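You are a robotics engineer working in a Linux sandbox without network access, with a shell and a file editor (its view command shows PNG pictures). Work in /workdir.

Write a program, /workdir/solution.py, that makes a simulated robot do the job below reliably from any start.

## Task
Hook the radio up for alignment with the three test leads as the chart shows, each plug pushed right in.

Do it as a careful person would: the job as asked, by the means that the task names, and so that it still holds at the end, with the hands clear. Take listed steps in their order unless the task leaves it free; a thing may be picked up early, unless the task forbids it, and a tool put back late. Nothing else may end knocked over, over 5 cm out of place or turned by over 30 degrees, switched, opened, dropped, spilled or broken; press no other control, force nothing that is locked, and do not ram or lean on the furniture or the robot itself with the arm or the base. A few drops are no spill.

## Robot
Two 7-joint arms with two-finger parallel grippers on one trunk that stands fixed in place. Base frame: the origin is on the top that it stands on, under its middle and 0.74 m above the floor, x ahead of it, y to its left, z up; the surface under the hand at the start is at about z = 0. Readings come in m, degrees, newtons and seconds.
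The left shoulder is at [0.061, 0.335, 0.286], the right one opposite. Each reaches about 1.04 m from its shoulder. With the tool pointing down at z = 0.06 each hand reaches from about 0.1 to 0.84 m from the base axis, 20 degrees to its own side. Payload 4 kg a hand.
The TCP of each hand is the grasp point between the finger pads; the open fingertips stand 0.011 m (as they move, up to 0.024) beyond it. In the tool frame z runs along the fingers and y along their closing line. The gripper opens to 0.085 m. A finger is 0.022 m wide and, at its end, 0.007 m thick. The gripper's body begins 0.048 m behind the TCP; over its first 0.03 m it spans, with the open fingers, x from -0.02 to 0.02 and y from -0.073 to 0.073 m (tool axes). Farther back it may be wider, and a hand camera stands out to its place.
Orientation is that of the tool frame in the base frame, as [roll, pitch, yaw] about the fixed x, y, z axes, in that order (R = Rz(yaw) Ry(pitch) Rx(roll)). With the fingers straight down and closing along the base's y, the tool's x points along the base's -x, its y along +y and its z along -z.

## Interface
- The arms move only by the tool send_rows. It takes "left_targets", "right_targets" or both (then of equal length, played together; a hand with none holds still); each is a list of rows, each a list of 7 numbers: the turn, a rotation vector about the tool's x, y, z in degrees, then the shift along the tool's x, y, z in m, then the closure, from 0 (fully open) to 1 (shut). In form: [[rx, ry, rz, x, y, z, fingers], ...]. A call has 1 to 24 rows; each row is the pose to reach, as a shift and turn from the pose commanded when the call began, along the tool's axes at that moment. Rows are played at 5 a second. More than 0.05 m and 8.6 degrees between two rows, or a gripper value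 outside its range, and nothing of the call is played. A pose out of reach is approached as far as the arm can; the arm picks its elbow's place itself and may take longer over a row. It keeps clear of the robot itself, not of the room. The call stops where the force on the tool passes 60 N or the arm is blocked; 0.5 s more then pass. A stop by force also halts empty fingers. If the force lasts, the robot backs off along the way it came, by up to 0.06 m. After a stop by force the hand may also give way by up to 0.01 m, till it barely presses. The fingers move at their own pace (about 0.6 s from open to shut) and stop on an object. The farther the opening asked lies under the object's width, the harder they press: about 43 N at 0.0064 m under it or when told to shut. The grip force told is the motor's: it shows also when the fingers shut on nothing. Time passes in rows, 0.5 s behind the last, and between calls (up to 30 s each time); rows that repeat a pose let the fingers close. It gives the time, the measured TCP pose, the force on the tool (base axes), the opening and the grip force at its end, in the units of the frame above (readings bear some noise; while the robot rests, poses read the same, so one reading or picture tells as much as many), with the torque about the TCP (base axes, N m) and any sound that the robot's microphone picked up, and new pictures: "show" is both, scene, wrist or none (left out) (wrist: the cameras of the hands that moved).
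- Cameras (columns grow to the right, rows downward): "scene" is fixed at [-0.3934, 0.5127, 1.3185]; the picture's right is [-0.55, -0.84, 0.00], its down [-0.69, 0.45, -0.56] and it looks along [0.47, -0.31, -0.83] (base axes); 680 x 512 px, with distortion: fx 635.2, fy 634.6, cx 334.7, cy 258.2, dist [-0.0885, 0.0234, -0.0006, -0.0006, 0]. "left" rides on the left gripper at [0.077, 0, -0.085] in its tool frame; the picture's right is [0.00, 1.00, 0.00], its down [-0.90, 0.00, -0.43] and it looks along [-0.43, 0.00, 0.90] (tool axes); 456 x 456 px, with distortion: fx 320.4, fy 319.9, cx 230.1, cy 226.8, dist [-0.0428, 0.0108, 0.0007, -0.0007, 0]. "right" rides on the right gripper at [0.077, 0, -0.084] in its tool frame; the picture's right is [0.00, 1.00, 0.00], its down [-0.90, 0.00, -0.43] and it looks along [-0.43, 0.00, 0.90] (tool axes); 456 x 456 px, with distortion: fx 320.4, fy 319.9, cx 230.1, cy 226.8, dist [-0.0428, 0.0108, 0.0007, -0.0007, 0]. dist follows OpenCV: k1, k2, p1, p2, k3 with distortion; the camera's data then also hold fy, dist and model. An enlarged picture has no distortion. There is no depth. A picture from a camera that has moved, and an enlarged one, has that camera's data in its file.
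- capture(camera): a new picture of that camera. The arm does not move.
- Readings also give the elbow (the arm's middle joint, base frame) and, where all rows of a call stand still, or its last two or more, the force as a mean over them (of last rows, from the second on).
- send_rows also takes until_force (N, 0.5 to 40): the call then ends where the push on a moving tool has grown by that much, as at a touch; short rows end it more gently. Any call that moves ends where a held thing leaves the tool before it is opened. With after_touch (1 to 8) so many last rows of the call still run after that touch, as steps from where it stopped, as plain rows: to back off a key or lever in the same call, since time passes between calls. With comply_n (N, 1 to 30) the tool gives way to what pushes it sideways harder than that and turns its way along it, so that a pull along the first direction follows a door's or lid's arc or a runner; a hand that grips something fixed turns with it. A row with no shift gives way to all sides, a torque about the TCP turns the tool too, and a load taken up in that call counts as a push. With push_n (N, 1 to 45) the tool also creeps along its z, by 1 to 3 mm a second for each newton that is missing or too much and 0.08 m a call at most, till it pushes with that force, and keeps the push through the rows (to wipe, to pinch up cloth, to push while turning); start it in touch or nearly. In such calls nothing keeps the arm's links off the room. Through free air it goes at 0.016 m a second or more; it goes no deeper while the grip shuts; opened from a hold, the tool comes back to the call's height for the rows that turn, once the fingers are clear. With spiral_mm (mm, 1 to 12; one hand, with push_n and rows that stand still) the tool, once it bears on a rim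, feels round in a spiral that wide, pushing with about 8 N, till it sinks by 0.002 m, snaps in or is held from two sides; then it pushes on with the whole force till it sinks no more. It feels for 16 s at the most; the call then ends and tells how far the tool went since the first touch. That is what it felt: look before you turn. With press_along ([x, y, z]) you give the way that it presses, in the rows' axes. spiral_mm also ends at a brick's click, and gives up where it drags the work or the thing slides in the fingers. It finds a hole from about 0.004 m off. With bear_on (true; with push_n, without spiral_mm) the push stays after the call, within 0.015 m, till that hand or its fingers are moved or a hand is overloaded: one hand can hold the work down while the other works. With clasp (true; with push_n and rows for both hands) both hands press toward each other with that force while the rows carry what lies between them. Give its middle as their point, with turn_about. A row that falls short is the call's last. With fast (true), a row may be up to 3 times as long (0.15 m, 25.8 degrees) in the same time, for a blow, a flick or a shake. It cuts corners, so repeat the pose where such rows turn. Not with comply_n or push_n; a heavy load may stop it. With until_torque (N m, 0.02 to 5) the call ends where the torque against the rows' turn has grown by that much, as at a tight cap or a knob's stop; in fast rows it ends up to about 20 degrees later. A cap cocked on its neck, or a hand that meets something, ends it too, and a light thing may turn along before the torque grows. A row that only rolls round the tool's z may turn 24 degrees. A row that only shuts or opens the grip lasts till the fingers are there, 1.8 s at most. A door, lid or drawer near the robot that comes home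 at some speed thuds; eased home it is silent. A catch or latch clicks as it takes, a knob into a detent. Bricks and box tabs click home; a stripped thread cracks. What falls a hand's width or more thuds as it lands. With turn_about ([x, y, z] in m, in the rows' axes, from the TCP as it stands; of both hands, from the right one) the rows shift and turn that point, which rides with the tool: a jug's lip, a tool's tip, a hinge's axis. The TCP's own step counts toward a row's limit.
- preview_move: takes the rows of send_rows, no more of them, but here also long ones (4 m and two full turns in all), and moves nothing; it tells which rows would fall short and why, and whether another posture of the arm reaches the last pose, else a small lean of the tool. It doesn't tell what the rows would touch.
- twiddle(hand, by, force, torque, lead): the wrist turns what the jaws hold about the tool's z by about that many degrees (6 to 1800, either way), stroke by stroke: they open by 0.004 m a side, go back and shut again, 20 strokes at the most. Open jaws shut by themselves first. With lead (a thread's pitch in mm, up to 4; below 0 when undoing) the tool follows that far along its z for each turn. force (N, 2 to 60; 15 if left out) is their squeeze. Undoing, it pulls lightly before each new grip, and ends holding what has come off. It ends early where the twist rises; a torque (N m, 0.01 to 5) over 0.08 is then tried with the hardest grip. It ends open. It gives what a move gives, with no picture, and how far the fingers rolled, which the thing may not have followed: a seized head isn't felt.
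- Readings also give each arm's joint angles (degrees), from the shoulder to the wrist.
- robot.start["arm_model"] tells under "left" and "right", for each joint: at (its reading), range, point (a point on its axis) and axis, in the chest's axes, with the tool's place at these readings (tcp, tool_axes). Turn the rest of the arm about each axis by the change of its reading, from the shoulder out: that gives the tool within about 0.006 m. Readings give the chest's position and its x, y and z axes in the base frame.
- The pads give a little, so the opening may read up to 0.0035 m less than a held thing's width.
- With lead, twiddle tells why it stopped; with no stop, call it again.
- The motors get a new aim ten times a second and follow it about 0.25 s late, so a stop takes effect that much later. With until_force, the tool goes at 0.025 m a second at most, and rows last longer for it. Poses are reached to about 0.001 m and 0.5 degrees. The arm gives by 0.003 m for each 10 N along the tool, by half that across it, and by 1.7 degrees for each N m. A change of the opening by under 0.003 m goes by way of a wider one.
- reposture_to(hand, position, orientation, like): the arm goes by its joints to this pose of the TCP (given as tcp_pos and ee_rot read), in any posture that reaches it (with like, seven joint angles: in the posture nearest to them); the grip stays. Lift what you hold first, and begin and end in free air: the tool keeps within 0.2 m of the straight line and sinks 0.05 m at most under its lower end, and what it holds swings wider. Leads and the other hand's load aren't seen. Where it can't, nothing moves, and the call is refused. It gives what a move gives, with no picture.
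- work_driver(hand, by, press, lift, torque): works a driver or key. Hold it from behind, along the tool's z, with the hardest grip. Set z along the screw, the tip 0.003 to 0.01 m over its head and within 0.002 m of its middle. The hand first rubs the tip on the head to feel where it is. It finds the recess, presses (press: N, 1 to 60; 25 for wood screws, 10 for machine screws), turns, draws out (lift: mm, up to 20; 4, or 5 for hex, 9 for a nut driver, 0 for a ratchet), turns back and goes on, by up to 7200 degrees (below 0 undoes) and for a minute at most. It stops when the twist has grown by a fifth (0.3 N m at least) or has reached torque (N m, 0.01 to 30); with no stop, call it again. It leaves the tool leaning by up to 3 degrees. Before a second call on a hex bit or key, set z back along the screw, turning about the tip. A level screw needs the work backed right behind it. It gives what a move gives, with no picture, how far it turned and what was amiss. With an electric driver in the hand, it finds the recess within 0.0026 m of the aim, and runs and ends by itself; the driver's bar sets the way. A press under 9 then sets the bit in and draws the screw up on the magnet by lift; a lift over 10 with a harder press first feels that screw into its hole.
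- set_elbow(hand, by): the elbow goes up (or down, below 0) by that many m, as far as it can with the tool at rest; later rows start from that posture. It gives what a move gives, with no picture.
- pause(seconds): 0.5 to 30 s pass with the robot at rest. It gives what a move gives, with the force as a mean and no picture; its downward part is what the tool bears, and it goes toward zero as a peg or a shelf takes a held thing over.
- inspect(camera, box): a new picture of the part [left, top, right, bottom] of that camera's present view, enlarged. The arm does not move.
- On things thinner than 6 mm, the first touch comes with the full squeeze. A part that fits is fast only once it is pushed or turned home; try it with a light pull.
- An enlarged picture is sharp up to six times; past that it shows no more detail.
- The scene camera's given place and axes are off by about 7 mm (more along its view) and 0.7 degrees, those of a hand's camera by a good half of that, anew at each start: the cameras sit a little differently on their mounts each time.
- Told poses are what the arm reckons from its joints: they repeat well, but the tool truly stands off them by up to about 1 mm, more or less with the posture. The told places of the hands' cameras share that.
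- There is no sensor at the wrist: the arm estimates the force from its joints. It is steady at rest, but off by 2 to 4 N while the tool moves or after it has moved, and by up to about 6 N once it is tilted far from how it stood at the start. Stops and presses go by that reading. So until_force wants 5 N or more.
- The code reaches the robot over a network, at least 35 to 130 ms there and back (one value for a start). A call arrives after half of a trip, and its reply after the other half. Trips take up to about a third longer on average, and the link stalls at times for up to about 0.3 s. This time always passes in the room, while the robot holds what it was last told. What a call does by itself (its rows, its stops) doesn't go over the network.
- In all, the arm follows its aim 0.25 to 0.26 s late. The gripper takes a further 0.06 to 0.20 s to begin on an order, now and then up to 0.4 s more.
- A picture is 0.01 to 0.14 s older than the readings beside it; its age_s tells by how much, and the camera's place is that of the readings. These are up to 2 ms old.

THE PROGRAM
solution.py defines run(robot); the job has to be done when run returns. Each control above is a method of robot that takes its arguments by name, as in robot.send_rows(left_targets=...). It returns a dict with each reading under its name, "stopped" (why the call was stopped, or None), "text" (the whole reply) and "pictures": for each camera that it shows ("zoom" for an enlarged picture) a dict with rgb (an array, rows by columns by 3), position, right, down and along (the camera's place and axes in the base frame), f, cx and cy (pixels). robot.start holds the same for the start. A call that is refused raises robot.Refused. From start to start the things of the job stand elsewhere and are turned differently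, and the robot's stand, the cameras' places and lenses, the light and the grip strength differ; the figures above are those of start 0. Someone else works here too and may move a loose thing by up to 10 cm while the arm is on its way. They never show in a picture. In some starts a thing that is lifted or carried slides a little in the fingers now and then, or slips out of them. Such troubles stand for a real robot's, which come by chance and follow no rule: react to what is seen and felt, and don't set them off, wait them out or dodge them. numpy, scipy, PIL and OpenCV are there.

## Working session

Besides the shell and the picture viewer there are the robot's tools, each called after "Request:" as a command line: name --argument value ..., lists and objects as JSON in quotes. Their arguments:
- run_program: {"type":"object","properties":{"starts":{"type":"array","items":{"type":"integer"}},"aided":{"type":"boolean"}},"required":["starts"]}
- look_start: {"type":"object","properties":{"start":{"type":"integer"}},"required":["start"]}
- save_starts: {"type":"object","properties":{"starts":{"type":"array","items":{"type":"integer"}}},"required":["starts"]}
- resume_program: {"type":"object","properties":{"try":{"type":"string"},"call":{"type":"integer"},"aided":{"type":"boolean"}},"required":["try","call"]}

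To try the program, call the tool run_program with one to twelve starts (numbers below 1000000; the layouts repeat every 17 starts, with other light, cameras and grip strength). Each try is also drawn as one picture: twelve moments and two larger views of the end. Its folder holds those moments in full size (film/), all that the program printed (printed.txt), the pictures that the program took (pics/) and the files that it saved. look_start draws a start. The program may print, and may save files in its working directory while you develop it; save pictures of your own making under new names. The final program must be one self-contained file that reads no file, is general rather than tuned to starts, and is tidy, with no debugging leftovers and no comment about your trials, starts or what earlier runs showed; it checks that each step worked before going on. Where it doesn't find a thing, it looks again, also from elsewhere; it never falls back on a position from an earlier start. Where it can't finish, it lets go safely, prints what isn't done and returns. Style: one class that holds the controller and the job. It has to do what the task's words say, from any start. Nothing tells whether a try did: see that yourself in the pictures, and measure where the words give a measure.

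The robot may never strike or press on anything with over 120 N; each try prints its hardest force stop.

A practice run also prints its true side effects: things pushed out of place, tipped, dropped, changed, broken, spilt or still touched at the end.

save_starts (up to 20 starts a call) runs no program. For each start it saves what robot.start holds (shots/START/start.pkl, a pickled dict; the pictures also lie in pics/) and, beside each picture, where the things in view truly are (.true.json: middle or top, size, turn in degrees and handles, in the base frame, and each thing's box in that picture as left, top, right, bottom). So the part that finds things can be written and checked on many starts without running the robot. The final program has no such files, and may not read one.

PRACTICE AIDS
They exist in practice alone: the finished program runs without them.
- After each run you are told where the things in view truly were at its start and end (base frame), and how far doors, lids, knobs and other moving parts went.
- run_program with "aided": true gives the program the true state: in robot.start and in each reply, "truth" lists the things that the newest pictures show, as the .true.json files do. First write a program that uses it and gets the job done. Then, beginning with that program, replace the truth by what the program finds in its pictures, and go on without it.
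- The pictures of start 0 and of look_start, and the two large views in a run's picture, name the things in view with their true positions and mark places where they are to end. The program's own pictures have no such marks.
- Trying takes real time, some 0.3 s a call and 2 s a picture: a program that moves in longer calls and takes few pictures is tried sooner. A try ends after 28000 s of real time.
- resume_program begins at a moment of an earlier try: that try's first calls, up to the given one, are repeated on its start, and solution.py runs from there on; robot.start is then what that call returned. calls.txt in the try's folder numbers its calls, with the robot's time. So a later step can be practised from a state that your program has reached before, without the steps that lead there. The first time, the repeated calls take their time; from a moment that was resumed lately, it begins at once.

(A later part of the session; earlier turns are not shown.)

Request:
run_program --starts '[200005,201009,202013,203000,204004,205008,206012,207016,208003,209007,210011,211015]'

```text
start 200005: the program ran to its end; ended at 409 s after 261 calls; force stops 0; side effects: none; picture: runs/040_start200005/film.png
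truly, at the start (base frame, m): red test lead middle [0.27, 0.414, 0.003]; red plug middle [0.16, 0.415, 0.007], turned -88.0 degrees; red plug middle [0.162, 0.36, 0.007], turned -88.0 degrees; yellow test lead middle [0.376, 0.29, 0.003]; yellow plug middle [0.282, 0.374, 0.007], turned -120.0 degrees; yellow plug middle [0.254, 0.326, 0.007], turned -119.0 degrees; blue test lead middle [0.402, -0.556, 0.003]; blue plug middle [0.278, -0.582, 0.007], turned -91.0 degrees; hook-up chart middle [0.446, -0.091, 0.133], turned -89.0 degrees; output meter middle [0.229, -0.22, 0.046], turned -91.0 degrees; signal generator middle [0.239, 0.155, 0.046], turned -91.0 degrees; portable radio middle [0.234, -0.025, 0.046], turned -91.0 degrees; test board middle [0.232, -0.113, 0.006], turned -91.0 degrees; test speaker middle [0.225, -0.39, 0.04], turned -91.0 degrees
truly, at the end (base frame, m): red test lead middle [0.23, 0.06, 0.1]; red plug middle [0.196, 0.036, 0.084], turned 84.0 degrees; yellow test lead middle [0.242, -0.155, 0.105]; yellow plug middle [0.19, -0.219, 0.074], turned 36.0 degrees; blue test lead middle [0.239, -0.325, 0.101]; blue plug middle [0.188, -0.279, 0.074], turned -179.0 degrees; blue plug middle [0.185, -0.389, 0.074], turned 38.0 degrees; test speaker middle [0.225, -0.39, 0.04], turned -91.0 degrees; output meter middle [0.23, -0.22, 0.046], turned -91.0 degrees; signal generator middle [0.239, 0.155, 0.046], turned -91.0 degrees
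All six plugs are in.

start 201009: the program ran to its end; ended at 418 s after 257 calls; force stops 0; side effects: none; picture: runs/040_start201009/film.png
truly, at the start (base frame, m): red test lead middle [0.378, 0.461, 0.003]; red plug middle [0.264, 0.485, 0.007], turned -89.0 degrees; red plug middle [0.266, 0.43, 0.007], turned -89.0 degrees; yellow test lead middle [0.473, 0.406, 0.003]; yellow plug middle [0.347, 0.419, 0.007], turned -85.0 degrees; yellow plug middle [0.353, 0.365, 0.007], turned -83.0 degrees; blue test lead middle [0.246, -0.508, 0.003]; blue plug middle [0.117, -0.516, 0.007], turned -63.0 degrees; blue plug middle [0.142, -0.565, 0.007], turned -63.0 degrees; test speaker middle [0.225, -0.4, 0.04], turned -90.0 degrees; signal generator middle [0.222, 0.145, 0.046], turned -90.0 degrees
truly, at the end (base frame, m): red test lead middle [0.227, 0.066, 0.101]; red plug middle [0.182, 0.107, 0.084], turned 111.0 degrees; red plug middle [0.182, 0.025, 0.084], turned 26.0 degrees; yellow test lead middle [0.232, -0.164, 0.104]; yellow plug middle [0.183, -0.095, 0.074], turned 140.0 degrees; yellow plug middle [0.184, -0.23, 0.074], turned 53.0 degrees; blue test lead middle [0.233, -0.341, 0.102]; blue plug middle [0.184, -0.29, 0.074], turned 136.0 degrees; blue plug middle [0.184, -0.4, 0.074], turned 40.0 degrees; test speaker middle [0.224, -0.4, 0.04], turned -90.0 degrees; output meter middle [0.224, -0.23, 0.046], turned -90.0 degrees; hook-up chart middle [0.44, -0.143, 0.133], turned -91.0 degrees; signal generator middle [0.222, 0.145, 0.046], turned -90.0 degrees
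All six plugs are in.

start 202013: the program ran to its end; ended at 429 s after 251 calls; force stops 0; side effects: none; picture: runs/040_start202013/film.png
truly, at the start (base frame, m): red test lead middle [0.288, 0.58, 0.003]; red plug middle [0.195, 0.624, 0.007], turned -120.0 degrees; red plug middle [0.167, 0.576, 0.007], turned -120.0 degrees; yellow test lead middle [0.434, 0.533, 0.003]; yellow plug middle [0.308, 0.546, 0.007], turned -84.0 degrees; yellow plug middle [0.314, 0.492, 0.007], turned -84.0 degrees; blue test lead middle [0.29, -0.385, 0.003]; blue plug middle [0.167, -0.415, 0.007], turned -64.0 degrees; blue plug middle [0.192, -0.464, 0.007], turned -64.0 degrees; hook-up chart middle [0.444, 0.036, 0.133], turned -91.0 degrees; output meter middle [0.23, -0.052, 0.046], turned -90.0 degrees; portable radio middle [0.23, 0.143, 0.046], turned -90.0 degrees; test board middle [0.23, 0.055, 0.006], turned -90.0 degrees; test speaker middle [0.23, -0.222, 0.04], turned -90.0 degrees; signal generator middle [0.23, 0.323, 0.046], turned -90.0 degrees
truly, at the end (base frame, m): red test lead middle [0.228, 0.237, 0.1]; red plug middle [0.19, 0.285, 0.084], turned 120.0 degrees; red plug middle [0.19, 0.203, 0.084], turned 67.0 degrees; yellow test lead middle [0.228, 0.014, 0.103]; yellow plug middle [0.19, 0.083, 0.074], turned 111.0 degrees; yellow plug middle [0.19, -0.052, 0.074], turned 48.0 degrees; blue test lead middle [0.234, -0.16, 0.1]; blue plug middle [0.19, -0.112, 0.074], turned 137.0 degrees; blue plug middle [0.19, -0.222, 0.074], turned 69.0 degrees; signal generator middle [0.23, 0.323, 0.046], turned -90.0 degrees; test speaker middle [0.23, -0.222, 0.04], turned -90.0 degrees; portable radio middle [0.23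, 0.143, 0.046], turned -90.0 degrees
All six plugs are in.

start 203000: the program ran to its end; ended at 443 s after 254 calls; force stops 0; side effects: none; picture: runs/040_start203000/film.png
truly, at the start (base frame, m): red test lead middle [0.362, 0.56, 0.004]; red plug middle [0.251, 0.602, 0.007], turned -102.0 degrees; red plug middle [0.249, 0.554, 0.007], turned -102.0 degrees; yellow test lead middle [0.274, 0.562, 0.003]; yellow plug middle [0.152, 0.526, 0.007], turned -61.0 degrees; yellow plug middle [0.179, 0.478, 0.007], turned -61.0 degrees; blue test lead middle [0.467, -0.418, 0.003]; blue plug middle [0.342, -0.44, 0.007], turned -68.0 degrees; blue plug middle [0.363, -0.491, 0.007], turned -68.0 degrees; hook-up chart middle [0.44, 0.068, 0.133], turned -89.0 degrees; portable radio middle [0.229, 0.077, 0.046], turned -91.0 degrees; output meter middle [0.225, -0.117, 0.046], turned -91.0 degrees; test board middle [0.227, -0.01, 0.006], turned -91.0 degrees; folded blue t-shirt middle [0.239, 0.938, 0.029], turned -89.0 degrees; test speaker middle [0.221, -0.287, 0.04], turned -91.0 degrees; signal generator middle [0.234, 0.257, 0.046], turned -91.0 degrees
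truly, at the end (base frame, m): red test lead middle [0.239, 0.169, 0.101]; red plug middle [0.193, 0.22, 0.084], turned 111.0 degrees; red plug middle [0.19, 0.138, 0.084], turned 20.0 degrees; yellow test lead middle [0.235, -0.052, 0.105]; yellow plug middle [0.188, 0.018, 0.074], turned 121.0 degrees; yellow plug middle [0.185, -0.117, 0.074], turned 12.0 degrees; blue test lead middle [0.232, -0.227, 0.103]; blue plug middle [0.183, -0.177, 0.074], turned 171.0 degrees; blue plug middle [0.181, -0.287, 0.074], turned 59.0 degrees; test speaker middle [0.221, -0.288, 0.04], turned -91.0 degrees; signal generator middle [0.233, 0.257, 0.046], turned -91.0 degrees
All six plugs are in.

start 204004: the program ran to its end; ended at 414 s after 241 calls; force stops 0; side effects: none; picture: runs/040_start204004/film.png
truly, at the start (base frame, m): red test lead middle [0.426, 0.591, 0.003]; red plug middle [0.31, 0.602, 0.007], turned -82.0 degrees; red plug middle [0.318, 0.548, 0.007], turned -82.0 degrees; yellow test lead middle [0.454, 0.477, 0.003]; yellow plug middle [0.327, 0.473, 0.007], turned -75.0 degrees; yellow plug middle [0.341, 0.419, 0.007], turned -75.0 degrees; blue test lead middle [0.438, -0.527, 0.003]; blue plug middle [0.33, -0.462, 0.007], turned -108.0 degrees; blue plug middle [0.312, -0.514, 0.007], turned -108.0 degrees; hook-up chart middle [0.444, 0.137, 0.133], turned -91.0 degrees; output meter middle [0.231, -0.116, 0.046], turned -89.0 degrees; portable radio middle [0.229, 0.079, 0.046], turned -89.0 degrees; test board middle [0.23, -0.009, 0.006], turned -89.0 degrees; yellow polishing cloth middle [0.569, 0.76, 0.017], its own corners [[0.551, 0.766, 0.001], [0.525, 0.69, 0.001], [0.629, 0.751, 0.001], [0.66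, 0.813, 0.001]], 22% lying open; test speaker middle [0.233, -0.286, 0.04], turned -89.0 degrees; signal generator middle [0.227, 0.259, 0.046], turned -89.0 degrees
truly, at the end (base frame, m): red test lead middle [0.236, 0.172, 0.1]; red plug middle [0.188, 0.22, 0.084], turned 111.0 degrees; red plug middle [0.188, 0.139, 0.084], turned 28.0 degrees; yellow test lead middle [0.238, -0.05, 0.105]; yellow plug middle [0.189, 0.018, 0.074], turned 121.0 degrees; yellow plug middle [0.191, -0.117, 0.074], turned 47.0 degrees; blue test lead middle [0.243, -0.224, 0.103]; blue plug middle [0.192, -0.177, 0.074], turned 179.0 degrees; blue plug middle [0.193, -0.287, 0.074], turned 61.0 degrees; test speaker middle [0.233, -0.286, 0.04], turned -89.0 degrees; signal generator middle [0.227, 0.259, 0.046], turned -89.0 degrees; hook-up chart middle [0.444, 0.137, 0.133], turned -91.0 degrees
All six plugs are in.

start 205008: the program ran to its end; ended at 424 s after 251 calls; force stops 0; side effects: none; picture: runs/040_start205008/film.png
truly, at the start (base frame, m): red test lead middle [0.308, 0.588, 0.003]; red plug middle [0.196, 0.621, 0.007], turned -93.0 degrees; red plug middle [0.194, 0.566, 0.007], turned -93.0 degrees; yellow test lead middle [0.32, 0.427, 0.003]; yellow plug middle [0.219, 0.505, 0.007], turned -115.0 degrees; yellow plug middle [0.196, 0.455, 0.007], turned -115.0 degrees; blue test lead middle [0.293, -0.478, 0.003]; blue plug middle [0.175, -0.432, 0.007], turned -99.0 degrees; blue plug middle [0.167, -0.486, 0.007], turned -99.0 degrees; hook-up chart middle [0.453, 0.086, 0.133], turned -92.0 degrees; portable radio middle [0.225, 0.095, 0.046], turned -90.0 degrees; output meter middle [0.225, -0.1, 0.046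], turned -90.0 degrees; test board middle [0.225, 0.007, 0.006], turned -90.0 degrees; signal generator middle [0.225, 0.275, 0.046], turned -90.0 degrees; test speaker middle [0.225, -0.27, 0.04], turned -90.0 degrees
truly, at the end (base frame, m): red test lead middle [0.233, 0.194, 0.102]; red plug middle [0.185, 0.238, 0.084], turned 112.0 degrees; red plug middle [0.185, 0.156, 0.084], turned 15.0 degrees; yellow test lead middle [0.233, -0.033, 0.106]; yellow plug middle [0.185, 0.036, 0.074], turned 121.0 degrees; yellow plug middle [0.185, -0.099, 0.074], turned 35.0 degrees; blue test lead middle [0.234, -0.208, 0.102]; blue plug middle [0.185, -0.16, 0.074], turned 172.0 degrees; blue plug middle [0.185, -0.27, 0.074], turned 66.0 degrees; signal generator middle [0.225, 0.275, 0.046], turned -90.0 degrees; test speaker middle [0.225, -0.27, 0.04], turned -90.0 degrees
All six plugs are in.

start 206012: the program ran to its end; ended at 424 s after 248 calls; force stops 0; side effects: none; picture: runs/040_start206012/film.png
truly, at the start (base frame, m): red test lead middle [0.466, 0.724, 0.003]; red plug middle [0.351, 0.705, 0.007], turned -67.0 degrees; red plug middle [0.373, 0.654, 0.007], turned -67.0 degrees; yellow test lead middle [0.256, 0.616, 0.003]; yellow plug middle [0.129, 0.612, 0.007], turned -76.0 degrees; yellow plug middle [0.143, 0.558, 0.007], turned -76.0 degrees; blue test lead middle [0.29, -0.298, 0.003]; blue plug middle [0.174, -0.349, 0.007], turned -54.0 degrees; blue plug middle [0.206, -0.393, 0.007], turned -54.0 degrees; hook-up chart middle [0.439, 0.123, 0.133], turned -89.0 degrees; output meter middle [0.236, 0.01, 0.046], turned -90.0 degrees; test board middle [0.235, 0.117, 0.006], turned -90.0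 degrees; portable radio middle [0.234, 0.205, 0.046], turned -90.0 degrees; test speaker middle [0.237, -0.16, 0.04], turned -90.0 degrees; signal generator middle [0.233, 0.385, 0.046], turned -90.0 degrees
truly, at the end (base frame, m): red test lead middle [0.247, 0.286, 0.103]; red plug middle [0.193, 0.346, 0.084], turned 142.0 degrees; red plug middle [0.194, 0.265, 0.084], turned -13.0 degrees; yellow test lead middle [0.238, 0.076, 0.1]; yellow plug middle [0.194, 0.144, 0.074], turned 110.0 degrees; yellow plug middle [0.196, 0.009, 0.074], turned 36.0 degrees; blue test lead middle [0.24, -0.099, 0.1]; blue plug middle [0.196, -0.051, 0.074], turned 137.0 degrees; blue plug middle [0.197, -0.161, 0.074], turned 69.0 degrees; signal generator middle [0.233, 0.385, 0.046], turned -90.0 degrees; test speaker middle [0.237, -0.16, 0.04], turned -90.0 degrees; portable radio middle [0.234, 0.205, 0.046], turned -90.0 degrees; hook-up chart middle [0.439, 0.123, 0.133], turned -89.0 degrees
All six plugs are in.

start 207016: the program ran to its end; ended at 417 s after 241 calls; force stops 0; side effects: none; picture: runs/040_start207016/film.png
truly, at the start (base frame, m): red test lead middle [0.226, 0.603, 0.003]; red plug middle [0.133, 0.673, 0.007], turned -113.0 degrees; red plug middle [0.111, 0.622, 0.007], turned -113.0 degrees; yellow test lead middle [0.48, 0.504, 0.003]; yellow plug middle [0.389, 0.592, 0.007], turned -121.0 degrees; yellow plug middle [0.36, 0.545, 0.007], turned -121.0 degrees; blue test lead middle [0.473, -0.362, 0.003]; blue plug middle [0.349, -0.34, 0.007], turned -88.0 degrees; blue plug middle [0.351, -0.395, 0.007], turned -88.0 degrees; hook-up chart middle [0.436, 0.136, 0.133], turned -88.0 degrees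; output meter middle [0.23, 0.013, 0.046], turned -90.0 degrees; folded blue t-shirt middle [0.239, 1.038, 0.029], turned -89.0 degrees; folded blue t-shirt middle [0.246, 1.041, 0.009], turned -91.0 degrees; portable radio middle [0.23, 0.208, 0.046], turned -90.0 degrees; test board middle [0.23, 0.12, 0.006], turned -90.0 degrees; test speaker middle [0.23, -0.157, 0.04], turned -90.0 degrees
truly, at the end (base frame, m): red test lead middle [0.244, 0.296, 0.103]; red plug middle [0.19, 0.35, 0.084], turned 141.0 degrees; red plug middle [0.19, 0.268, 0.084], turned -18.0 degrees; yellow test lead middle [0.228, 0.073, 0.1]; yellow plug middle [0.19, 0.148, 0.074], turned 111.0 degrees; yellow plug middle [0.19, 0.013, 0.074], turned 79.0 degrees; blue test lead middle [0.236, -0.096, 0.101]; blue plug middle [0.19, -0.047, 0.074], turned 140.0 degrees; blue plug middle [0.19, -0.157, 0.074], turned 70.0 degrees; signal generator middle [0.23, 0.388, 0.046], turned -90.0 degrees; test speaker middle [0.23, -0.157, 0.04], turned -90.0 degrees; portable radio middle [0.23, 0.208, 0.046], turned -90.0 degrees; hook-up chart middle [0.436, 0.136, 0.133], turned -88.0 degrees
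All six plugs are in.

start 208003: the program ran to its end; ended at 432 s after 248 calls; force stops 0; side effects: none; picture: runs/040_start208003/film.png
truly, at the start (base frame, m): red test lead middle [0.433, 0.63, 0.003]; red plug middle [0.335, 0.693, 0.007], turned -109.0 degrees; red plug middle [0.317, 0.641, 0.007], turned -109.0 degrees; yellow test lead middle [0.242, 0.581, 0.003]; yellow plug middle [0.121, 0.618, 0.007], turned -94.0 degrees; yellow plug middle [0.116, 0.563, 0.007], turned -94.0 degrees; blue test lead middle [0.458, -0.373, 0.003]; blue plug middle [0.349, -0.31, 0.007], turned -108.0 degrees; blue plug middle [0.332, -0.362, 0.007], turned -108.0 degrees; hook-up chart middle [0.449, 0.125, 0.133], turned -96.0 degrees; output meter middle [0.229, -0.03, 0.046], turned -89.0 degrees; portable radio middle [0.226, 0.165, 0.046], turned -89.0 degrees; test board middle [0.227, 0.077, 0.006], turned -89.0 degrees; test speaker middle [0.231, -0.2, 0.04], turned -89.0 degrees
truly, at the end (base frame, m): red test lead middle [0.237, 0.253, 0.102]; red plug middle [0.184, 0.307, 0.085], turned 122.0 degrees; red plug middle [0.185, 0.225, 0.084], turned 3.0 degrees; yellow test lead middle [0.225, 0.038, 0.102]; yellow plug middle [0.187, 0.105, 0.074], turned 111.0 degrees; yellow plug middle [0.189, -0.03, 0.074], turned 36.0 degrees; blue test lead middle [0.236, -0.139, 0.101]; blue plug middle [0.189, -0.09, 0.074], turned 142.0 degrees; blue plug middle [0.191, -0.2, 0.074], turned 69.0 degrees; signal generator middle [0.223, 0.345, 0.046], turned -89.0 degrees; test speaker middle [0.231, -0.2, 0.04], turned -89.0 degrees; portable radio middle [0.226, 0.165, 0.046], turned -89.0 degrees; hook-up chart middle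 [0.449, 0.125, 0.133], turned -96.0 degrees
All six plugs are in.

start 209007: the program ran to its end; ended at 390 s after 239 calls; force stops 0; side effects: none; picture: runs/040_start209007/film.png
truly, at the start (base frame, m): red test lead middle [0.368, 0.55, 0.004]; red plug middle [0.258, 0.509, 0.007], turned -56.0 degrees; red plug middle [0.29, 0.465, 0.007], turned -55.0 degrees; yellow test lead middle [0.294, 0.457, 0.003]; yellow plug middle [0.206, 0.366, 0.007], turned -57.0 degrees; blue test lead middle [0.384, -0.591, 0.003]; blue plug middle [0.266, -0.549, 0.007], turned -122.0 degrees; hook-up chart middle [0.446, -0.121, 0.133], turned -91.0 degrees; signal generator middle [0.231, 0.185, 0.046], turned -90.0 degrees; portable radio middle [0.23, 0.005, 0.046], turned -90.0 degrees; output meter middle [0.229, -0.19, 0.046], turned -90.0 degrees; test board middle [0.23, -0.083, 0.006], turned -90.0 degrees; test speaker middle [0.228, -0.36, 0.04], turned -90.0 degrees
truly, at the end (base frame, m): red test lead middle [0.235, 0.097, 0.099]; red plug middle [0.191, 0.147, 0.084], turned 112.0 degrees; red plug middle [0.19, 0.065, 0.084], turned 60.0 degrees; yellow test lead middle [0.24, -0.125, 0.104]; yellow plug middle [0.19, -0.055, 0.074], turned 141.0 degrees; yellow plug middle [0.189, -0.19, 0.074], turned 48.0 degrees; blue test lead middle [0.241, -0.295, 0.102]; blue plug middle [0.188, -0.25, 0.074], turned -169.0 degrees; blue plug middle [0.188, -0.36, 0.074], turned 39.0 degrees; test speaker middle [0.228, -0.36, 0.04], turned -90.0 degrees; output meter middle [0.229, -0.19, 0.046], turned -90.0 degrees; signal generator middle [0.231, 0.185, 0.046], turned -90.0 degrees; hook-up chart middle [0.446,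 -0.121, 0.133], turned -91.0 degrees
All six plugs are in.

start 210011: the program ran to its end; ended at 367 s after 233 calls; force stops 0; side effects: none; picture: runs/040_start210011/film.png
truly, at the start (base frame, m): red test lead middle [0.427, 0.304, 0.003]; red plug middle [0.357, 0.397, 0.007], turned -129.0 degrees; red plug middle [0.322, 0.354, 0.007], turned -129.0 degrees; yellow test lead middle [0.257, 0.212, 0.003]; yellow plug middle [0.158, 0.29, 0.007], turned -116.0 degrees; yellow plug middle [0.134, 0.241, 0.007], turned -116.0 degrees; blue test lead middle [0.312, -0.604, 0.003]; blue plug middle [0.193, -0.647, 0.007], turned -57.0 degrees; blue plug middle [0.224, -0.693, 0.007], turned -57.0 degrees; signal generator middle [0.231, 0.057, 0.046], turned -89.0 degrees; test speaker middle [0.238, -0.488, 0.04], turned -89.0 degrees; hook-up chart middle [0.45, -0.2, 0.133], turned -93.0 degrees; portable radio middle [0.233, -0.123, 0.046], turned -89.0 degrees
truly, at the end (base frame, m): red test lead middle [0.245, -0.027, 0.107]; red plug middle [0.191, 0.018, 0.084], turned 131.0 degrees; red plug middle [0.192, -0.064, 0.084], turned 0.0 degrees; yellow test lead middle [0.246, -0.252, 0.103]; yellow plug middle [0.194, -0.184, 0.074], turned 160.0 degrees; yellow plug middle [0.195, -0.319, 0.074], turned 47.0 degrees; blue test lead middle [0.246, -0.421, 0.102]; blue plug middle [0.196, -0.379, 0.074], turned 146.0 degrees; blue plug middle [0.198, -0.489, 0.074], turned 40.0 degrees; test speaker middle [0.238, -0.488, 0.04], turned -89.0 degrees; output meter middle [0.235, -0.318, 0.046], turned -89.0 degrees; hook-up chart middle [0.45, -0.2, 0.133], turned -93.0 degrees; test board middle [0.234, -0.211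, 0.006], turned -89.0 degrees; folded blue t-shirt middle [0.239, 0.738, 0.029], turned -89.0 degrees; yellow polishing cloth middle [0.569, 0.56, 0.017], its own corners [[0.551, 0.566, 0.001], [0.525, 0.49, 0.001], [0.629, 0.551, 0.001], [0.66, 0.613, 0.001]], 22% lying open; folded blue t-shirt middle [0.246, 0.741, 0.009], turned -91.0 degrees
All six plugs are in.

start 211015: the program ran to its end; ended at 399 s after 247 calls; force stops 0; side effects: none; picture: runs/040_start211015/film.png
truly, at the start (base frame, m): red test lead middle [0.381, 0.43, 0.003]; red plug middle [0.291, 0.502, 0.007], turned -112.0 degrees; red plug middle [0.265, 0.452, 0.007], turned -114.0 degrees; yellow test lead middle [0.385, 0.387, 0.005]; yellow plug middle [0.26, 0.407, 0.007], turned -91.0 degrees; yellow plug middle [0.264, 0.351, 0.007], turned -84.0 degrees; blue test lead middle [0.392, -0.584, 0.003]; blue plug middle [0.273, -0.541, 0.007], turned -97.0 degrees; blue plug middle [0.266, -0.596, 0.007], turned -97.0 degrees; hook-up chart middle [0.448, -0.056, 0.133], turned -87.0 degrees; signal generator middle [0.235, 0.162, 0.046], turned -91.0 degrees; portable radio middle [0.233, -0.018, 0.046], turned -91.0 degrees; output meter middle [0.231, -0.213, 0.046], turned -91.0 degrees; test board middle [0.233, -0.106, 0.006], turned -91.0 degrees
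truly, at the end (base frame, m): red test lead middle [0.239, 0.076, 0.099]; red plug middle [0.195, 0.124, 0.084], turned 111.0 degrees; red plug middle [0.194, 0.042, 0.084], turned 53.0 degrees; yellow test lead middle [0.243, -0.149, 0.105]; yellow plug middle [0.193, -0.078, 0.074], turned 142.0 degrees; yellow plug middle [0.192, -0.213, 0.074], turned 35.0 degrees; blue test lead middle [0.243, -0.319, 0.102]; blue plug middle [0.191, -0.273, 0.074], turned -179.0 degrees; blue plug middle [0.19, -0.383, 0.074], turned 39.0 degrees; test speaker middle [0.23, -0.384, 0.04], turned -91.0 degrees; output meter middle [0.232, -0.214, 0.046], turned -91.0 degrees; signal generator middle [0.236, 0.161, 0.046], turned -91.0 degrees
All six plugs are in.
```

```bash
cd /workdir && cmp solution.py dev/final040.py && echo same && wc -l solution.py && ls runs | tail -15 && cat runs/040_start200005/printed.txt | tail -30 && ls runs/040_start200005 runs/040_start200005/film && ls runs/040_start200005/pics | grep png | tail -12
```

```text
same
1620 solution.py
039_start109000
039_start55015
039_start90004
040_start200005
040_start201009
040_start202013
040_start203000
040_start204004
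040_start205008
040_start206012
040_start207016
040_start208003
040_start209007
040_start210011
040_start211015
All six plugs are in.
runs/040_start200005:
calls.txt
film
film.png
pics
printed.txt
solution.py

runs/040_start200005/film:
00_0s.png
01_32s.png
02_52s.png
03_76s.png
04_99s.png
05_117s.png
06_150s.png
07_180s.png
08_231s.png
09_291s.png
10_342s.png
11_409s.png
263_zoom.png
264_zoom.png
266_zoom.png
267_zoom.png
275_zoom.png
278_zoom.png
281_zoom.png
284_zoom.png
285_zoom.png
287_zoom.png
288_zoom.png
295_zoom.png
```

Request:
run_program --starts '[300011,301015,302002,303006,304010,305015,306003,307012,308000,309007,310002,311002]'

```text
start 300011: the program ran to its end; ended at 385 s after 235 calls; force stops 0; side effects: none; picture: runs/041_start300011/film.png
truly, at the start (base frame, m): red test lead middle [0.236, 0.251, 0.003]; red plug middle [0.124, 0.218, 0.007], turned -87.0 degrees; yellow test lead middle [0.452, 0.242, 0.003]; yellow plug middle [0.353, 0.32, 0.007], turned -115.0 degrees; yellow plug middle [0.329, 0.27, 0.007], turned -115.0 degrees; blue test lead middle [0.382, -0.614, 0.003]; blue plug middle [0.26, -0.648, 0.007], turned -62.0 degrees; blue plug middle [0.286, -0.697, 0.007], turned -62.0 degrees; hook-up chart middle [0.435, -0.148, 0.133], turned -93.0 degrees; test speaker middle [0.225, -0.473, 0.04], turned -90.0 degrees; signal generator middle [0.222, 0.072, 0.046], turned -90.0 degrees; portable radio middle [0.223, -0.108, 0.046], turned -90.0 degrees
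truly, at the end (base frame, m): red test lead middle [0.231, -0.005, 0.098]; red plug middle [0.182, 0.034, 0.084], turned 120.0 degrees; red plug middle [0.182, -0.049, 0.084], turned 39.0 degrees; yellow test lead middle [0.236, -0.243, 0.104]; yellow plug middle [0.183, -0.169, 0.074], turned 151.0 degrees; yellow plug middle [0.184, -0.304, 0.074], turned 14.0 degrees; blue test lead middle [0.234, -0.409, 0.102]; blue plug middle [0.184, -0.364, 0.074], turned 151.0 degrees; blue plug middle [0.185, -0.474, 0.074], turned 39.0 degrees; test speaker middle [0.225, -0.473, 0.04], turned -90.0 degrees; output meter middle [0.224, -0.304, 0.046], turned -90.0 degrees; hook-up chart middle [0.435, -0.148, 0.133], turned -93.0 degrees; test board middle [0.223, -0.196, 0.006], turned -90.0 degrees; folded blue t-shirt middle [0.239, 0.738, 0.029], turned -89.0 degrees; yellow polishing cloth middle [0.569, 0.56, 0.017], its own corners [[0.551, 0.566, 0.001], [0.525, 0.49, 0.001], [0.629, 0.551, 0.001], [0.66, 0.613, 0.001]], 22% lying open
All six plugs are in.

start 301015: the program ran to its end; ended at 414 s after 236 calls; force stops 0; side effects: none; picture: runs/041_start301015/film.png
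truly, at the start (base frame, m): red test lead middle [0.351, 0.512, 0.003]; red plug middle [0.275, 0.601, 0.007], turned -125.0 degrees; red plug middle [0.243, 0.556, 0.007], turned -125.0 degrees; yellow test lead middle [0.371, 0.406, 0.003]; yellow plug middle [0.263, 0.472, 0.007], turned -109.0 degrees; yellow plug middle [0.245, 0.42, 0.007], turned -109.0 degrees; blue test lead middle [0.314, -0.448, 0.003]; blue plug middle [0.191, -0.478, 0.007], turned -64.0 degrees; blue plug middle [0.215, -0.528, 0.007], turned -64.0 degrees; test speaker middle [0.232, -0.282, 0.04], turned -89.0 degrees; yellow polishing cloth middle [0.569, 0.76, 0.017], its own corners [[0.551, 0.766, 0.001], [0.525, 0.69, 0.001], [0.629, 0.751, 0.001], [0.66, 0.813, 0.001]], 22% lying open; signal generator middle [0.223, 0.263, 0.046], turned -89.0 degrees
truly, at the end (base frame, m): red test lead middle [0.232, 0.18, 0.101]; red plug middle [0.184, 0.224, 0.084], turned 111.0 degrees; red plug middle [0.185, 0.142, 0.084], turned 19.0 degrees; yellow test lead middle [0.238, -0.046, 0.115]; yellow plug middle [0.187, 0.022, 0.074], turned 121.0 degrees; yellow plug middle [0.189, -0.113, 0.074], turned 5.0 degrees; blue test lead middle [0.242, -0.222, 0.102]; blue plug middle [0.19, -0.173, 0.074], turned -172.0 degrees; blue plug middle [0.192, -0.283, 0.074], turned 57.0 degrees; test speaker middle [0.232, -0.282, 0.04], turned -89.0 degrees; signal generator middle [0.223, 0.263, 0.046], turned -89.0 degrees
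All six plugs are in.

start 302002: the program ran to its end; ended at 376 s after 233 calls; force stops 0; side effects: none; picture: runs/041_start302002/film.png
truly, at the start (base frame, m): red test lead middle [0.393, 0.42, 0.003]; red plug middle [0.316, 0.507, 0.007], turned -125.0 degrees; red plug middle [0.284, 0.462, 0.007], turned -125.0 degrees; yellow test lead middle [0.382, 0.291, 0.003]; yellow plug middle [0.286, 0.374, 0.007], turned -118.0 degrees; yellow plug middle [0.26, 0.325, 0.007], turned -118.0 degrees; blue test lead middle [0.25, -0.517, 0.003]; blue plug middle [0.135, -0.568, 0.007], turned -54.0 degrees; blue plug middle [0.167, -0.613, 0.007], turned -54.0 degrees; test speaker middle [0.224, -0.363, 0.04], turned -90.0 degrees; signal generator middle [0.227, 0.182, 0.046], turned -90.0 degrees; hook-up chart middle [0.448, -0.016, 0.133], turned -97.0 degrees; portable radio middle [0.226, 0.002, 0.046], turned -90.0 degrees
truly, at the end (base frame, m): red test lead middle [0.231, 0.102, 0.102]; red plug middle [0.187, 0.144, 0.084], turned 111.0 degrees; red plug middle [0.186, 0.062, 0.084], turned 43.0 degrees; yellow test lead middle [0.235, -0.128, 0.105]; yellow plug middle [0.185, -0.058, 0.074], turned 140.0 degrees; yellow plug middle [0.184, -0.193, 0.074], turned 24.0 degrees; blue test lead middle [0.236, -0.3, 0.102]; blue plug middle [0.184, -0.253, 0.074], turned -159.0 degrees; blue plug middle [0.183, -0.363, 0.074], turned 41.0 degrees; test speaker middle [0.223, -0.363, 0.04], turned -90.0 degrees; output meter middle [0.224, -0.193, 0.046], turned -90.0 degrees; signal generator middle [0.227, 0.182, 0.046], turned -90.0 degrees
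All six plugs are in.

start 303006: the program ran to its end; ended at 401 s after 244 calls; force stops 0; side effects: none; picture: runs/041_start303006/film.png
truly, at the start (base frame, m): red test lead middle [0.349, 0.456, 0.003]; red plug middle [0.247, 0.511, 0.007], turned -105.0 degrees; red plug middle [0.233, 0.458, 0.007], turned -105.0 degrees; yellow test lead middle [0.401, 0.316, 0.003]; yellow plug middle [0.299, 0.392, 0.007], turned -114.0 degrees; yellow plug middle [0.277, 0.342, 0.007], turned -114.0 degrees; blue test lead middle [0.458, -0.63, 0.003]; blue plug middle [0.361, -0.55, 0.007], turned -117.0 degrees; blue plug middle [0.336, -0.599, 0.007], turned -117.0 degrees; hook-up chart middle [0.449, -0.078, 0.133], turned -93.0 degrees; signal generator middle [0.237, 0.181, 0.046], turned -90.0 degrees; output meter middle [0.235, -0.194, 0.046], turned -90.0 degrees; portable radio middle [0.236, 0.001, 0.046], turned -90.0 degrees; test board middle [0.236, -0.087, 0.006], turned -90.0 degrees; test speaker middle [0.235, -0.364, 0.04], turned -90.0 degrees
truly, at the end (base frame, m): red test lead middle [0.241, 0.095, 0.099]; red plug middle [0.196, 0.062, 0.084], turned 57.0 degrees; yellow test lead middle [0.246, -0.129, 0.106]; yellow plug middle [0.196, -0.059, 0.074], turned 141.0 degrees; yellow plug middle [0.195, -0.194, 0.074], turned 31.0 degrees; blue test lead middle [0.247, -0.298, 0.102]; blue plug middle [0.195, -0.254, 0.074], turned -180.0 degrees; blue plug middle [0.195, -0.363, 0.074], turned 39.0 degrees; test speaker middle [0.235, -0.364, 0.04], turned -90.0 degrees; output meter middle [0.235, -0.194, 0.046], turned -90.0 degrees; signal generator middle [0.236, 0.181, 0.046], turned -90.0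 degrees
All six plugs are in.

start 304010: the program ran to its end; ended at 389 s after 254 calls; force stops 0; side effects: none; picture: runs/041_start304010/film.png
truly, at the start (base frame, m): red test lead middle [0.437, 0.514, 0.003]; red plug middle [0.321, 0.519, 0.007], turned -79.0 degrees; red plug middle [0.331, 0.465, 0.007], turned -79.0 degrees; yellow test lead middle [0.496, 0.331, 0.003]; yellow plug middle [0.396, 0.408, 0.007], turned -115.0 degrees; yellow plug middle [0.372, 0.358, 0.007], turned -115.0 degrees; blue test lead middle [0.293, -0.619, 0.003]; hook-up chart middle [0.453, -0.021, 0.133], turned -85.0 degrees; signal generator middle [0.225, 0.186, 0.046], turned -90.0 degrees; portable radio middle [0.224, 0.006, 0.046], turned -90.0 degrees
truly, at the end (base frame, m): red test lead middle [0.229, 0.099, 0.099]; red plug middle [0.185, 0.148, 0.084], turned 111.0 degrees; red plug middle [0.184, 0.066, 0.084], turned 59.0 degrees; yellow test lead middle [0.233, -0.124, 0.105]; yellow plug middle [0.184, -0.054, 0.074], turned 131.0 degrees; yellow plug middle [0.183, -0.189, 0.074], turned 31.0 degrees; blue test lead middle [0.235, -0.297, 0.102]; blue plug middle [0.183, -0.249, 0.074], turned -167.0 degrees; blue plug middle [0.182, -0.359, 0.074], turned 39.0 degrees; test speaker middle [0.222, -0.359, 0.04], turned -90.0 degrees; output meter middle [0.223, -0.189, 0.046], turned -90.0 degrees; signal generator middle [0.225, 0.186, 0.046], turned -90.0 degrees
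All six plugs are in.

start 305015: the program ran to its end; ended at 420 s after 257 calls; force stops 0; side effects: none; picture: runs/041_start305015/film.png
truly, at the start (base frame, m): red test lead middle [0.378, 0.461, 0.003]; red plug middle [0.264, 0.485, 0.007], turned -89.0 degrees; red plug middle [0.265, 0.43, 0.007], turned -89.0 degrees; yellow test lead middle [0.472, 0.406, 0.003]; yellow plug middle [0.347, 0.419, 0.007], turned -85.0 degrees; yellow plug middle [0.353, 0.365, 0.007], turned -83.0 degrees; blue test lead middle [0.246, -0.508, 0.003]; blue plug middle [0.117, -0.516, 0.007], turned -63.0 degrees; blue plug middle [0.142, -0.565, 0.007], turned -63.0 degrees; test speaker middle [0.225, -0.4, 0.04], turned -90.0 degrees; signal generator middle [0.222, 0.145, 0.046], turned -90.0 degrees
truly, at the end (base frame, m): red test lead middle [0.229, 0.068, 0.102]; red plug middle [0.183, 0.107, 0.084], turned 110.0 degrees; red plug middle [0.183, 0.025, 0.084], turned 31.0 degrees; yellow test lead middle [0.233, -0.164, 0.104]; yellow plug middle [0.184, -0.095, 0.074], turned 140.0 degrees; yellow plug middle [0.184, -0.23, 0.074], turned 49.0 degrees; blue test lead middle [0.233, -0.342, 0.101]; blue plug middle [0.184, -0.29, 0.074], turned 136.0 degrees; blue plug middle [0.185, -0.4, 0.074], turned 40.0 degrees; test speaker middle [0.225, -0.4, 0.04], turned -90.0 degrees; output meter middle [0.224, -0.23, 0.046], turned -90.0 degrees; hook-up chart middle [0.44, -0.143, 0.133], turned -91.0 degrees; signal generator middle [0.222, 0.145, 0.046], turned -90.0 degrees
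All six plugs are in.

start 306003: the program ran to its end; ended at 447 s after 253 calls; force stops 0; side effects: none; picture: runs/041_start306003/film.png
truly, at the start (base frame, m): red test lead middle [0.361, 0.56, 0.004]; red plug middle [0.251, 0.603, 0.007], turned -102.0 degrees; red plug middle [0.248, 0.554, 0.007], turned -102.0 degrees; yellow test lead middle [0.273, 0.562, 0.003]; yellow plug middle [0.152, 0.526, 0.007], turned -61.0 degrees; yellow plug middle [0.179, 0.478, 0.007], turned -61.0 degrees; blue test lead middle [0.467, -0.418, 0.003]; blue plug middle [0.343, -0.44, 0.007], turned -68.0 degrees; blue plug middle [0.363, -0.49, 0.007], turned -68.0 degrees; hook-up chart middle [0.44, 0.069, 0.133], turned -89.0 degrees; portable radio middle [0.229, 0.078, 0.046], turned -91.0 degrees; output meter middle [0.225, -0.117, 0.046], turned -91.0 degrees; test board middle [0.227, -0.01, 0.006], turned -91.0 degrees; signal generator middle [0.233, 0.258, 0.046], turned -91.0 degrees; test speaker middle [0.221, -0.287, 0.04], turned -91.0 degrees; folded blue t-shirt middle [0.238, 0.938, 0.029], turned -89.0 degrees
truly, at the end (base frame, m): red test lead middle [0.238, 0.17, 0.1]; red plug middle [0.192, 0.22, 0.084], turned 111.0 degrees; red plug middle [0.19, 0.138, 0.084], turned 30.0 degrees; yellow test lead middle [0.235, -0.052, 0.104]; yellow plug middle [0.188, 0.018, 0.074], turned 120.0 degrees; yellow plug middle [0.184, -0.117, 0.074], turned 22.0 degrees; blue test lead middle [0.232, -0.226, 0.103]; blue plug middle [0.183, -0.177, 0.074], turned 170.0 degrees; blue plug middle [0.181, -0.287, 0.074], turned 58.0 degrees; test speaker middle [0.221, -0.287, 0.04], turned -91.0 degrees; signal generator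 middle [0.233, 0.257, 0.046], turned -91.0 degrees
All six plugs are in.

start 307012: the program ran to its end; ended at 409 s after 238 calls; force stops 0; side effects: none; picture: runs/041_start307012/film.png
truly, at the start (base frame, m): red test lead middle [0.368, 0.55, 0.004]; red plug middle [0.29, 0.465, 0.007], turned -55.0 degrees; yellow test lead middle [0.294, 0.457, 0.003]; yellow plug middle [0.206, 0.366, 0.007], turned -57.0 degrees; blue test lead middle [0.384, -0.591, 0.003]; blue plug middle [0.295, -0.502, 0.007], turned -122.0 degrees; blue plug middle [0.266, -0.549, 0.007], turned -122.0 degrees; hook-up chart middle [0.446, -0.121, 0.133], turned -91.0 degrees; output meter middle [0.229, -0.19, 0.046], turned -90.0 degrees; signal generator middle [0.231, 0.185, 0.046], turned -90.0 degrees; portable radio middle [0.23, 0.005, 0.046], turned -90.0 degrees; test board middle [0.23, -0.083, 0.006], turned -90.0 degrees; test speaker middle [0.228, -0.36, 0.04], turned -90.0 degrees
truly, at the end (base frame, m): red test lead middle [0.236, 0.109, 0.103]; red plug middle [0.191, 0.147, 0.084], turned 110.0 degrees; red plug middle [0.191, 0.065, 0.084], turned 35.0 degrees; yellow test lead middle [0.239, -0.125, 0.104]; yellow plug middle [0.19, -0.055, 0.074], turned 141.0 degrees; yellow plug middle [0.189, -0.19, 0.074], turned 57.0 degrees; blue test lead middle [0.241, -0.293, 0.102]; blue plug middle [0.188, -0.25, 0.074], turned -171.0 degrees; blue plug middle [0.188, -0.36, 0.074], turned 39.0 degrees; test speaker middle [0.228, -0.36, 0.04], turned -90.0 degrees; output meter middle [0.229, -0.19, 0.046], turned -90.0 degrees; signal generator middle [0.232, 0.185, 0.046], turned -90.0 degrees; hook-up chart middle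 [0.446, -0.121, 0.133], turned -91.0 degrees
All six plugs are in.

start 308000: the program ran to its end; ended at 396 s after 235 calls; force stops 0; side effects: none; picture: runs/041_start308000/film.png
truly, at the start (base frame, m): red test lead middle [0.381, 0.43, 0.003]; red plug middle [0.292, 0.502, 0.007], turned -112.0 degrees; red plug middle [0.266, 0.452, 0.007], turned -114.0 degrees; yellow test lead middle [0.385, 0.387, 0.005]; yellow plug middle [0.26, 0.407, 0.007], turned -91.0 degrees; yellow plug middle [0.264, 0.351, 0.007], turned -84.0 degrees; blue test lead middle [0.392, -0.584, 0.003]; blue plug middle [0.273, -0.541, 0.007], turned -97.0 degrees; blue plug middle [0.266, -0.596, 0.007], turned -97.0 degrees; hook-up chart middle [0.448, -0.056, 0.133], turned -87.0 degrees; output meter middle [0.231, -0.213, 0.046], turned -91.0 degrees; portable radio middle [0.233, -0.018, 0.046], turned -91.0 degrees; test board middle [0.232, -0.106, 0.006], turned -91.0 degrees; signal generator middle [0.236, 0.162, 0.046], turned -91.0 degrees; test speaker middle [0.229, -0.383, 0.04], turned -91.0 degrees
truly, at the end (base frame, m): red test lead middle [0.239, 0.077, 0.099]; red plug middle [0.195, 0.124, 0.084], turned 111.0 degrees; red plug middle [0.194, 0.042, 0.084], turned 58.0 degrees; yellow test lead middle [0.242, -0.149, 0.105]; yellow plug middle [0.193, -0.078, 0.074], turned 141.0 degrees; yellow plug middle [0.191, -0.213, 0.074], turned 32.0 degrees; blue test lead middle [0.242, -0.318, 0.103]; blue plug middle [0.19, -0.273, 0.074], turned -179.0 degrees; blue plug middle [0.189, -0.383, 0.074], turned 38.0 degrees; test speaker middle [0.229, -0.384, 0.04], turned -91.0 degrees; output meter middle [0.231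, -0.214, 0.046], turned -91.0 degrees; signal generator middle [0.235, 0.161, 0.046], turned -91.0 degrees
All six plugs are in.

start 309007: the program ran to its end; ended at 390 s after 246 calls; force stops 0; side effects: none; picture: runs/041_start309007/film.png
truly, at the start (base frame, m): red test lead middle [0.349, 0.456, 0.003]; red plug middle [0.247, 0.511, 0.007], turned -105.0 degrees; red plug middle [0.233, 0.458, 0.007], turned -105.0 degrees; yellow test lead middle [0.401, 0.316, 0.003]; yellow plug middle [0.299, 0.392, 0.007], turned -114.0 degrees; yellow plug middle [0.277, 0.342, 0.007], turned -114.0 degrees; blue test lead middle [0.458, -0.63, 0.003]; blue plug middle [0.361, -0.55, 0.007], turned -117.0 degrees; blue plug middle [0.336, -0.599, 0.007], turned -117.0 degrees; hook-up chart middle [0.449, -0.078, 0.133], turned -93.0 degrees; output meter middle [0.235, -0.194, 0.046], turned -90.0 degrees; portable radio middle [0.236, 0.001, 0.046], turned -90.0 degrees; test board middle [0.236, -0.087, 0.006], turned -90.0 degrees; signal generator middle [0.237, 0.181, 0.046], turned -90.0 degrees; test speaker middle [0.235, -0.364, 0.04], turned -90.0 degrees
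truly, at the end (base frame, m): red test lead middle [0.24, 0.099, 0.101]; red plug middle [0.196, 0.144, 0.084], turned 111.0 degrees; red plug middle [0.196, 0.061, 0.084], turned 48.0 degrees; yellow test lead middle [0.246, -0.129, 0.105]; yellow plug middle [0.196, -0.059, 0.074], turned 140.0 degrees; yellow plug middle [0.195, -0.194, 0.074], turned 36.0 degrees; blue test lead middle [0.248, -0.297, 0.102]; blue plug middle [0.195, -0.254, 0.074], turned -176.0 degrees; blue plug middle [0.195, -0.364, 0.074], turned 39.0 degrees; test speaker middle [0.235, -0.364, 0.04], turned -90.0 degrees; output meter middle [0.235, -0.194, 0.046], turned -90.0 degrees; signal generator middle [0.236, 0.181, 0.046], turned -90.0 degrees
All six plugs are in.

start 310002: the program ran to its end; ended at 410 s after 239 calls; force stops 0; side effects: none; picture: runs/041_start310002/film.png
truly, at the start (base frame, m): red test lead middle [0.226, 0.603, 0.003]; red plug middle [0.133, 0.673, 0.007], turned -113.0 degrees; red plug middle [0.111, 0.622, 0.007], turned -113.0 degrees; yellow test lead middle [0.48, 0.504, 0.003]; yellow plug middle [0.389, 0.592, 0.007], turned -121.0 degrees; yellow plug middle [0.36, 0.545, 0.007], turned -121.0 degrees; blue test lead middle [0.473, -0.362, 0.003]; blue plug middle [0.349, -0.34, 0.007], turned -88.0 degrees; blue plug middle [0.351, -0.395, 0.007], turned -88.0 degrees; hook-up chart middle [0.436, 0.136, 0.133], turned -88.0 degrees; output meter middle [0.23, 0.013, 0.046], turned -90.0 degrees; test speaker middle [0.23, -0.157, 0.04], turned -90.0 degrees; test board middle [0.23, 0.12, 0.006], turned -90.0 degrees; portable radio middle [0.23, 0.208, 0.046], turned -90.0 degrees; signal generator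 middle [0.23, 0.388, 0.046], turned -90.0 degrees
truly, at the end (base frame, m): red test lead middle [0.244, 0.301, 0.102]; red plug middle [0.19, 0.35, 0.084], turned 141.0 degrees; red plug middle [0.19, 0.268, 0.084], turned -36.0 degrees; yellow test lead middle [0.228, 0.076, 0.101]; yellow plug middle [0.19, 0.148, 0.074], turned 111.0 degrees; yellow plug middle [0.19, 0.013, 0.074], turned 59.0 degrees; blue test lead middle [0.236, -0.102, 0.102]; blue plug middle [0.19, -0.047, 0.074], turned 151.0 degrees; blue plug middle [0.19, -0.157, 0.074], turned 68.0 degrees; signal generator middle [0.23, 0.388, 0.046], turned -90.0 degrees; test speaker middle [0.23, -0.157, 0.04], turned -90.0 degrees; portable radio middle [0.23, 0.208, 0.046], turned -90.0 degrees; hook-up chart middle [0.436, 0.136, 0.133], turned -88.0 degrees
All six plugs are in.

start 311002: the program ran to its end; ended at 397 s after 240 calls; force stops 0; side effects: none; picture: runs/041_start311002/film.png
truly, at the start (base frame, m): red test lead middle [0.426, 0.592, 0.003]; red plug middle [0.31, 0.602, 0.007], turned -82.0 degrees; red plug middle [0.318, 0.548, 0.007], turned -82.0 degrees; yellow test lead middle [0.453, 0.478, 0.003]; yellow plug middle [0.327, 0.473, 0.007], turned -75.0 degrees; yellow plug middle [0.341, 0.42, 0.007], turned -75.0 degrees; blue test lead middle [0.438, -0.527, 0.003]; blue plug middle [0.33, -0.462, 0.007], turned -108.0 degrees; blue plug middle [0.313, -0.514, 0.007], turned -108.0 degrees; hook-up chart middle [0.444, 0.137, 0.133], turned -91.0 degrees; portable radio middle [0.229, 0.079, 0.046], turned -89.0 degrees; output meter middle [0.231, -0.116, 0.046], turned -89.0 degrees; test board middle [0.23, -0.009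, 0.006], turned -89.0 degrees; signal generator middle [0.227, 0.259, 0.046], turned -89.0 degrees; yellow polishing cloth middle [0.568, 0.761, 0.017], its own corners [[0.55, 0.766, 0.001], [0.525, 0.691, 0.001], [0.628, 0.752, 0.001], [0.66, 0.813, 0.001]], 22% lying open; test speaker middle [0.233, -0.286, 0.04], turned -89.0 degrees
truly, at the end (base frame, m): red test lead middle [0.235, 0.176, 0.101]; red plug middle [0.188, 0.22, 0.084], turned 111.0 degrees; red plug middle [0.188, 0.138, 0.084], turned 41.0 degrees; yellow test lead middle [0.239, -0.05, 0.106]; yellow plug middle [0.19, 0.018, 0.074], turned 121.0 degrees; yellow plug middle [0.191, -0.117, 0.074], turned 48.0 degrees; blue test lead middle [0.242, -0.225, 0.102]; blue plug middle [0.192, -0.177, 0.074], turned -177.0 degrees; blue plug middle [0.193, -0.287, 0.074], turned 59.0 degrees; test speaker middle [0.233, -0.286, 0.04], turned -89.0 degrees; signal generator middle [0.227, 0.259, 0.046], turned -89.0 degrees; hook-up chart middle [0.444, 0.137, 0.133], turned -91.0 degrees
All six plugs are in.
```

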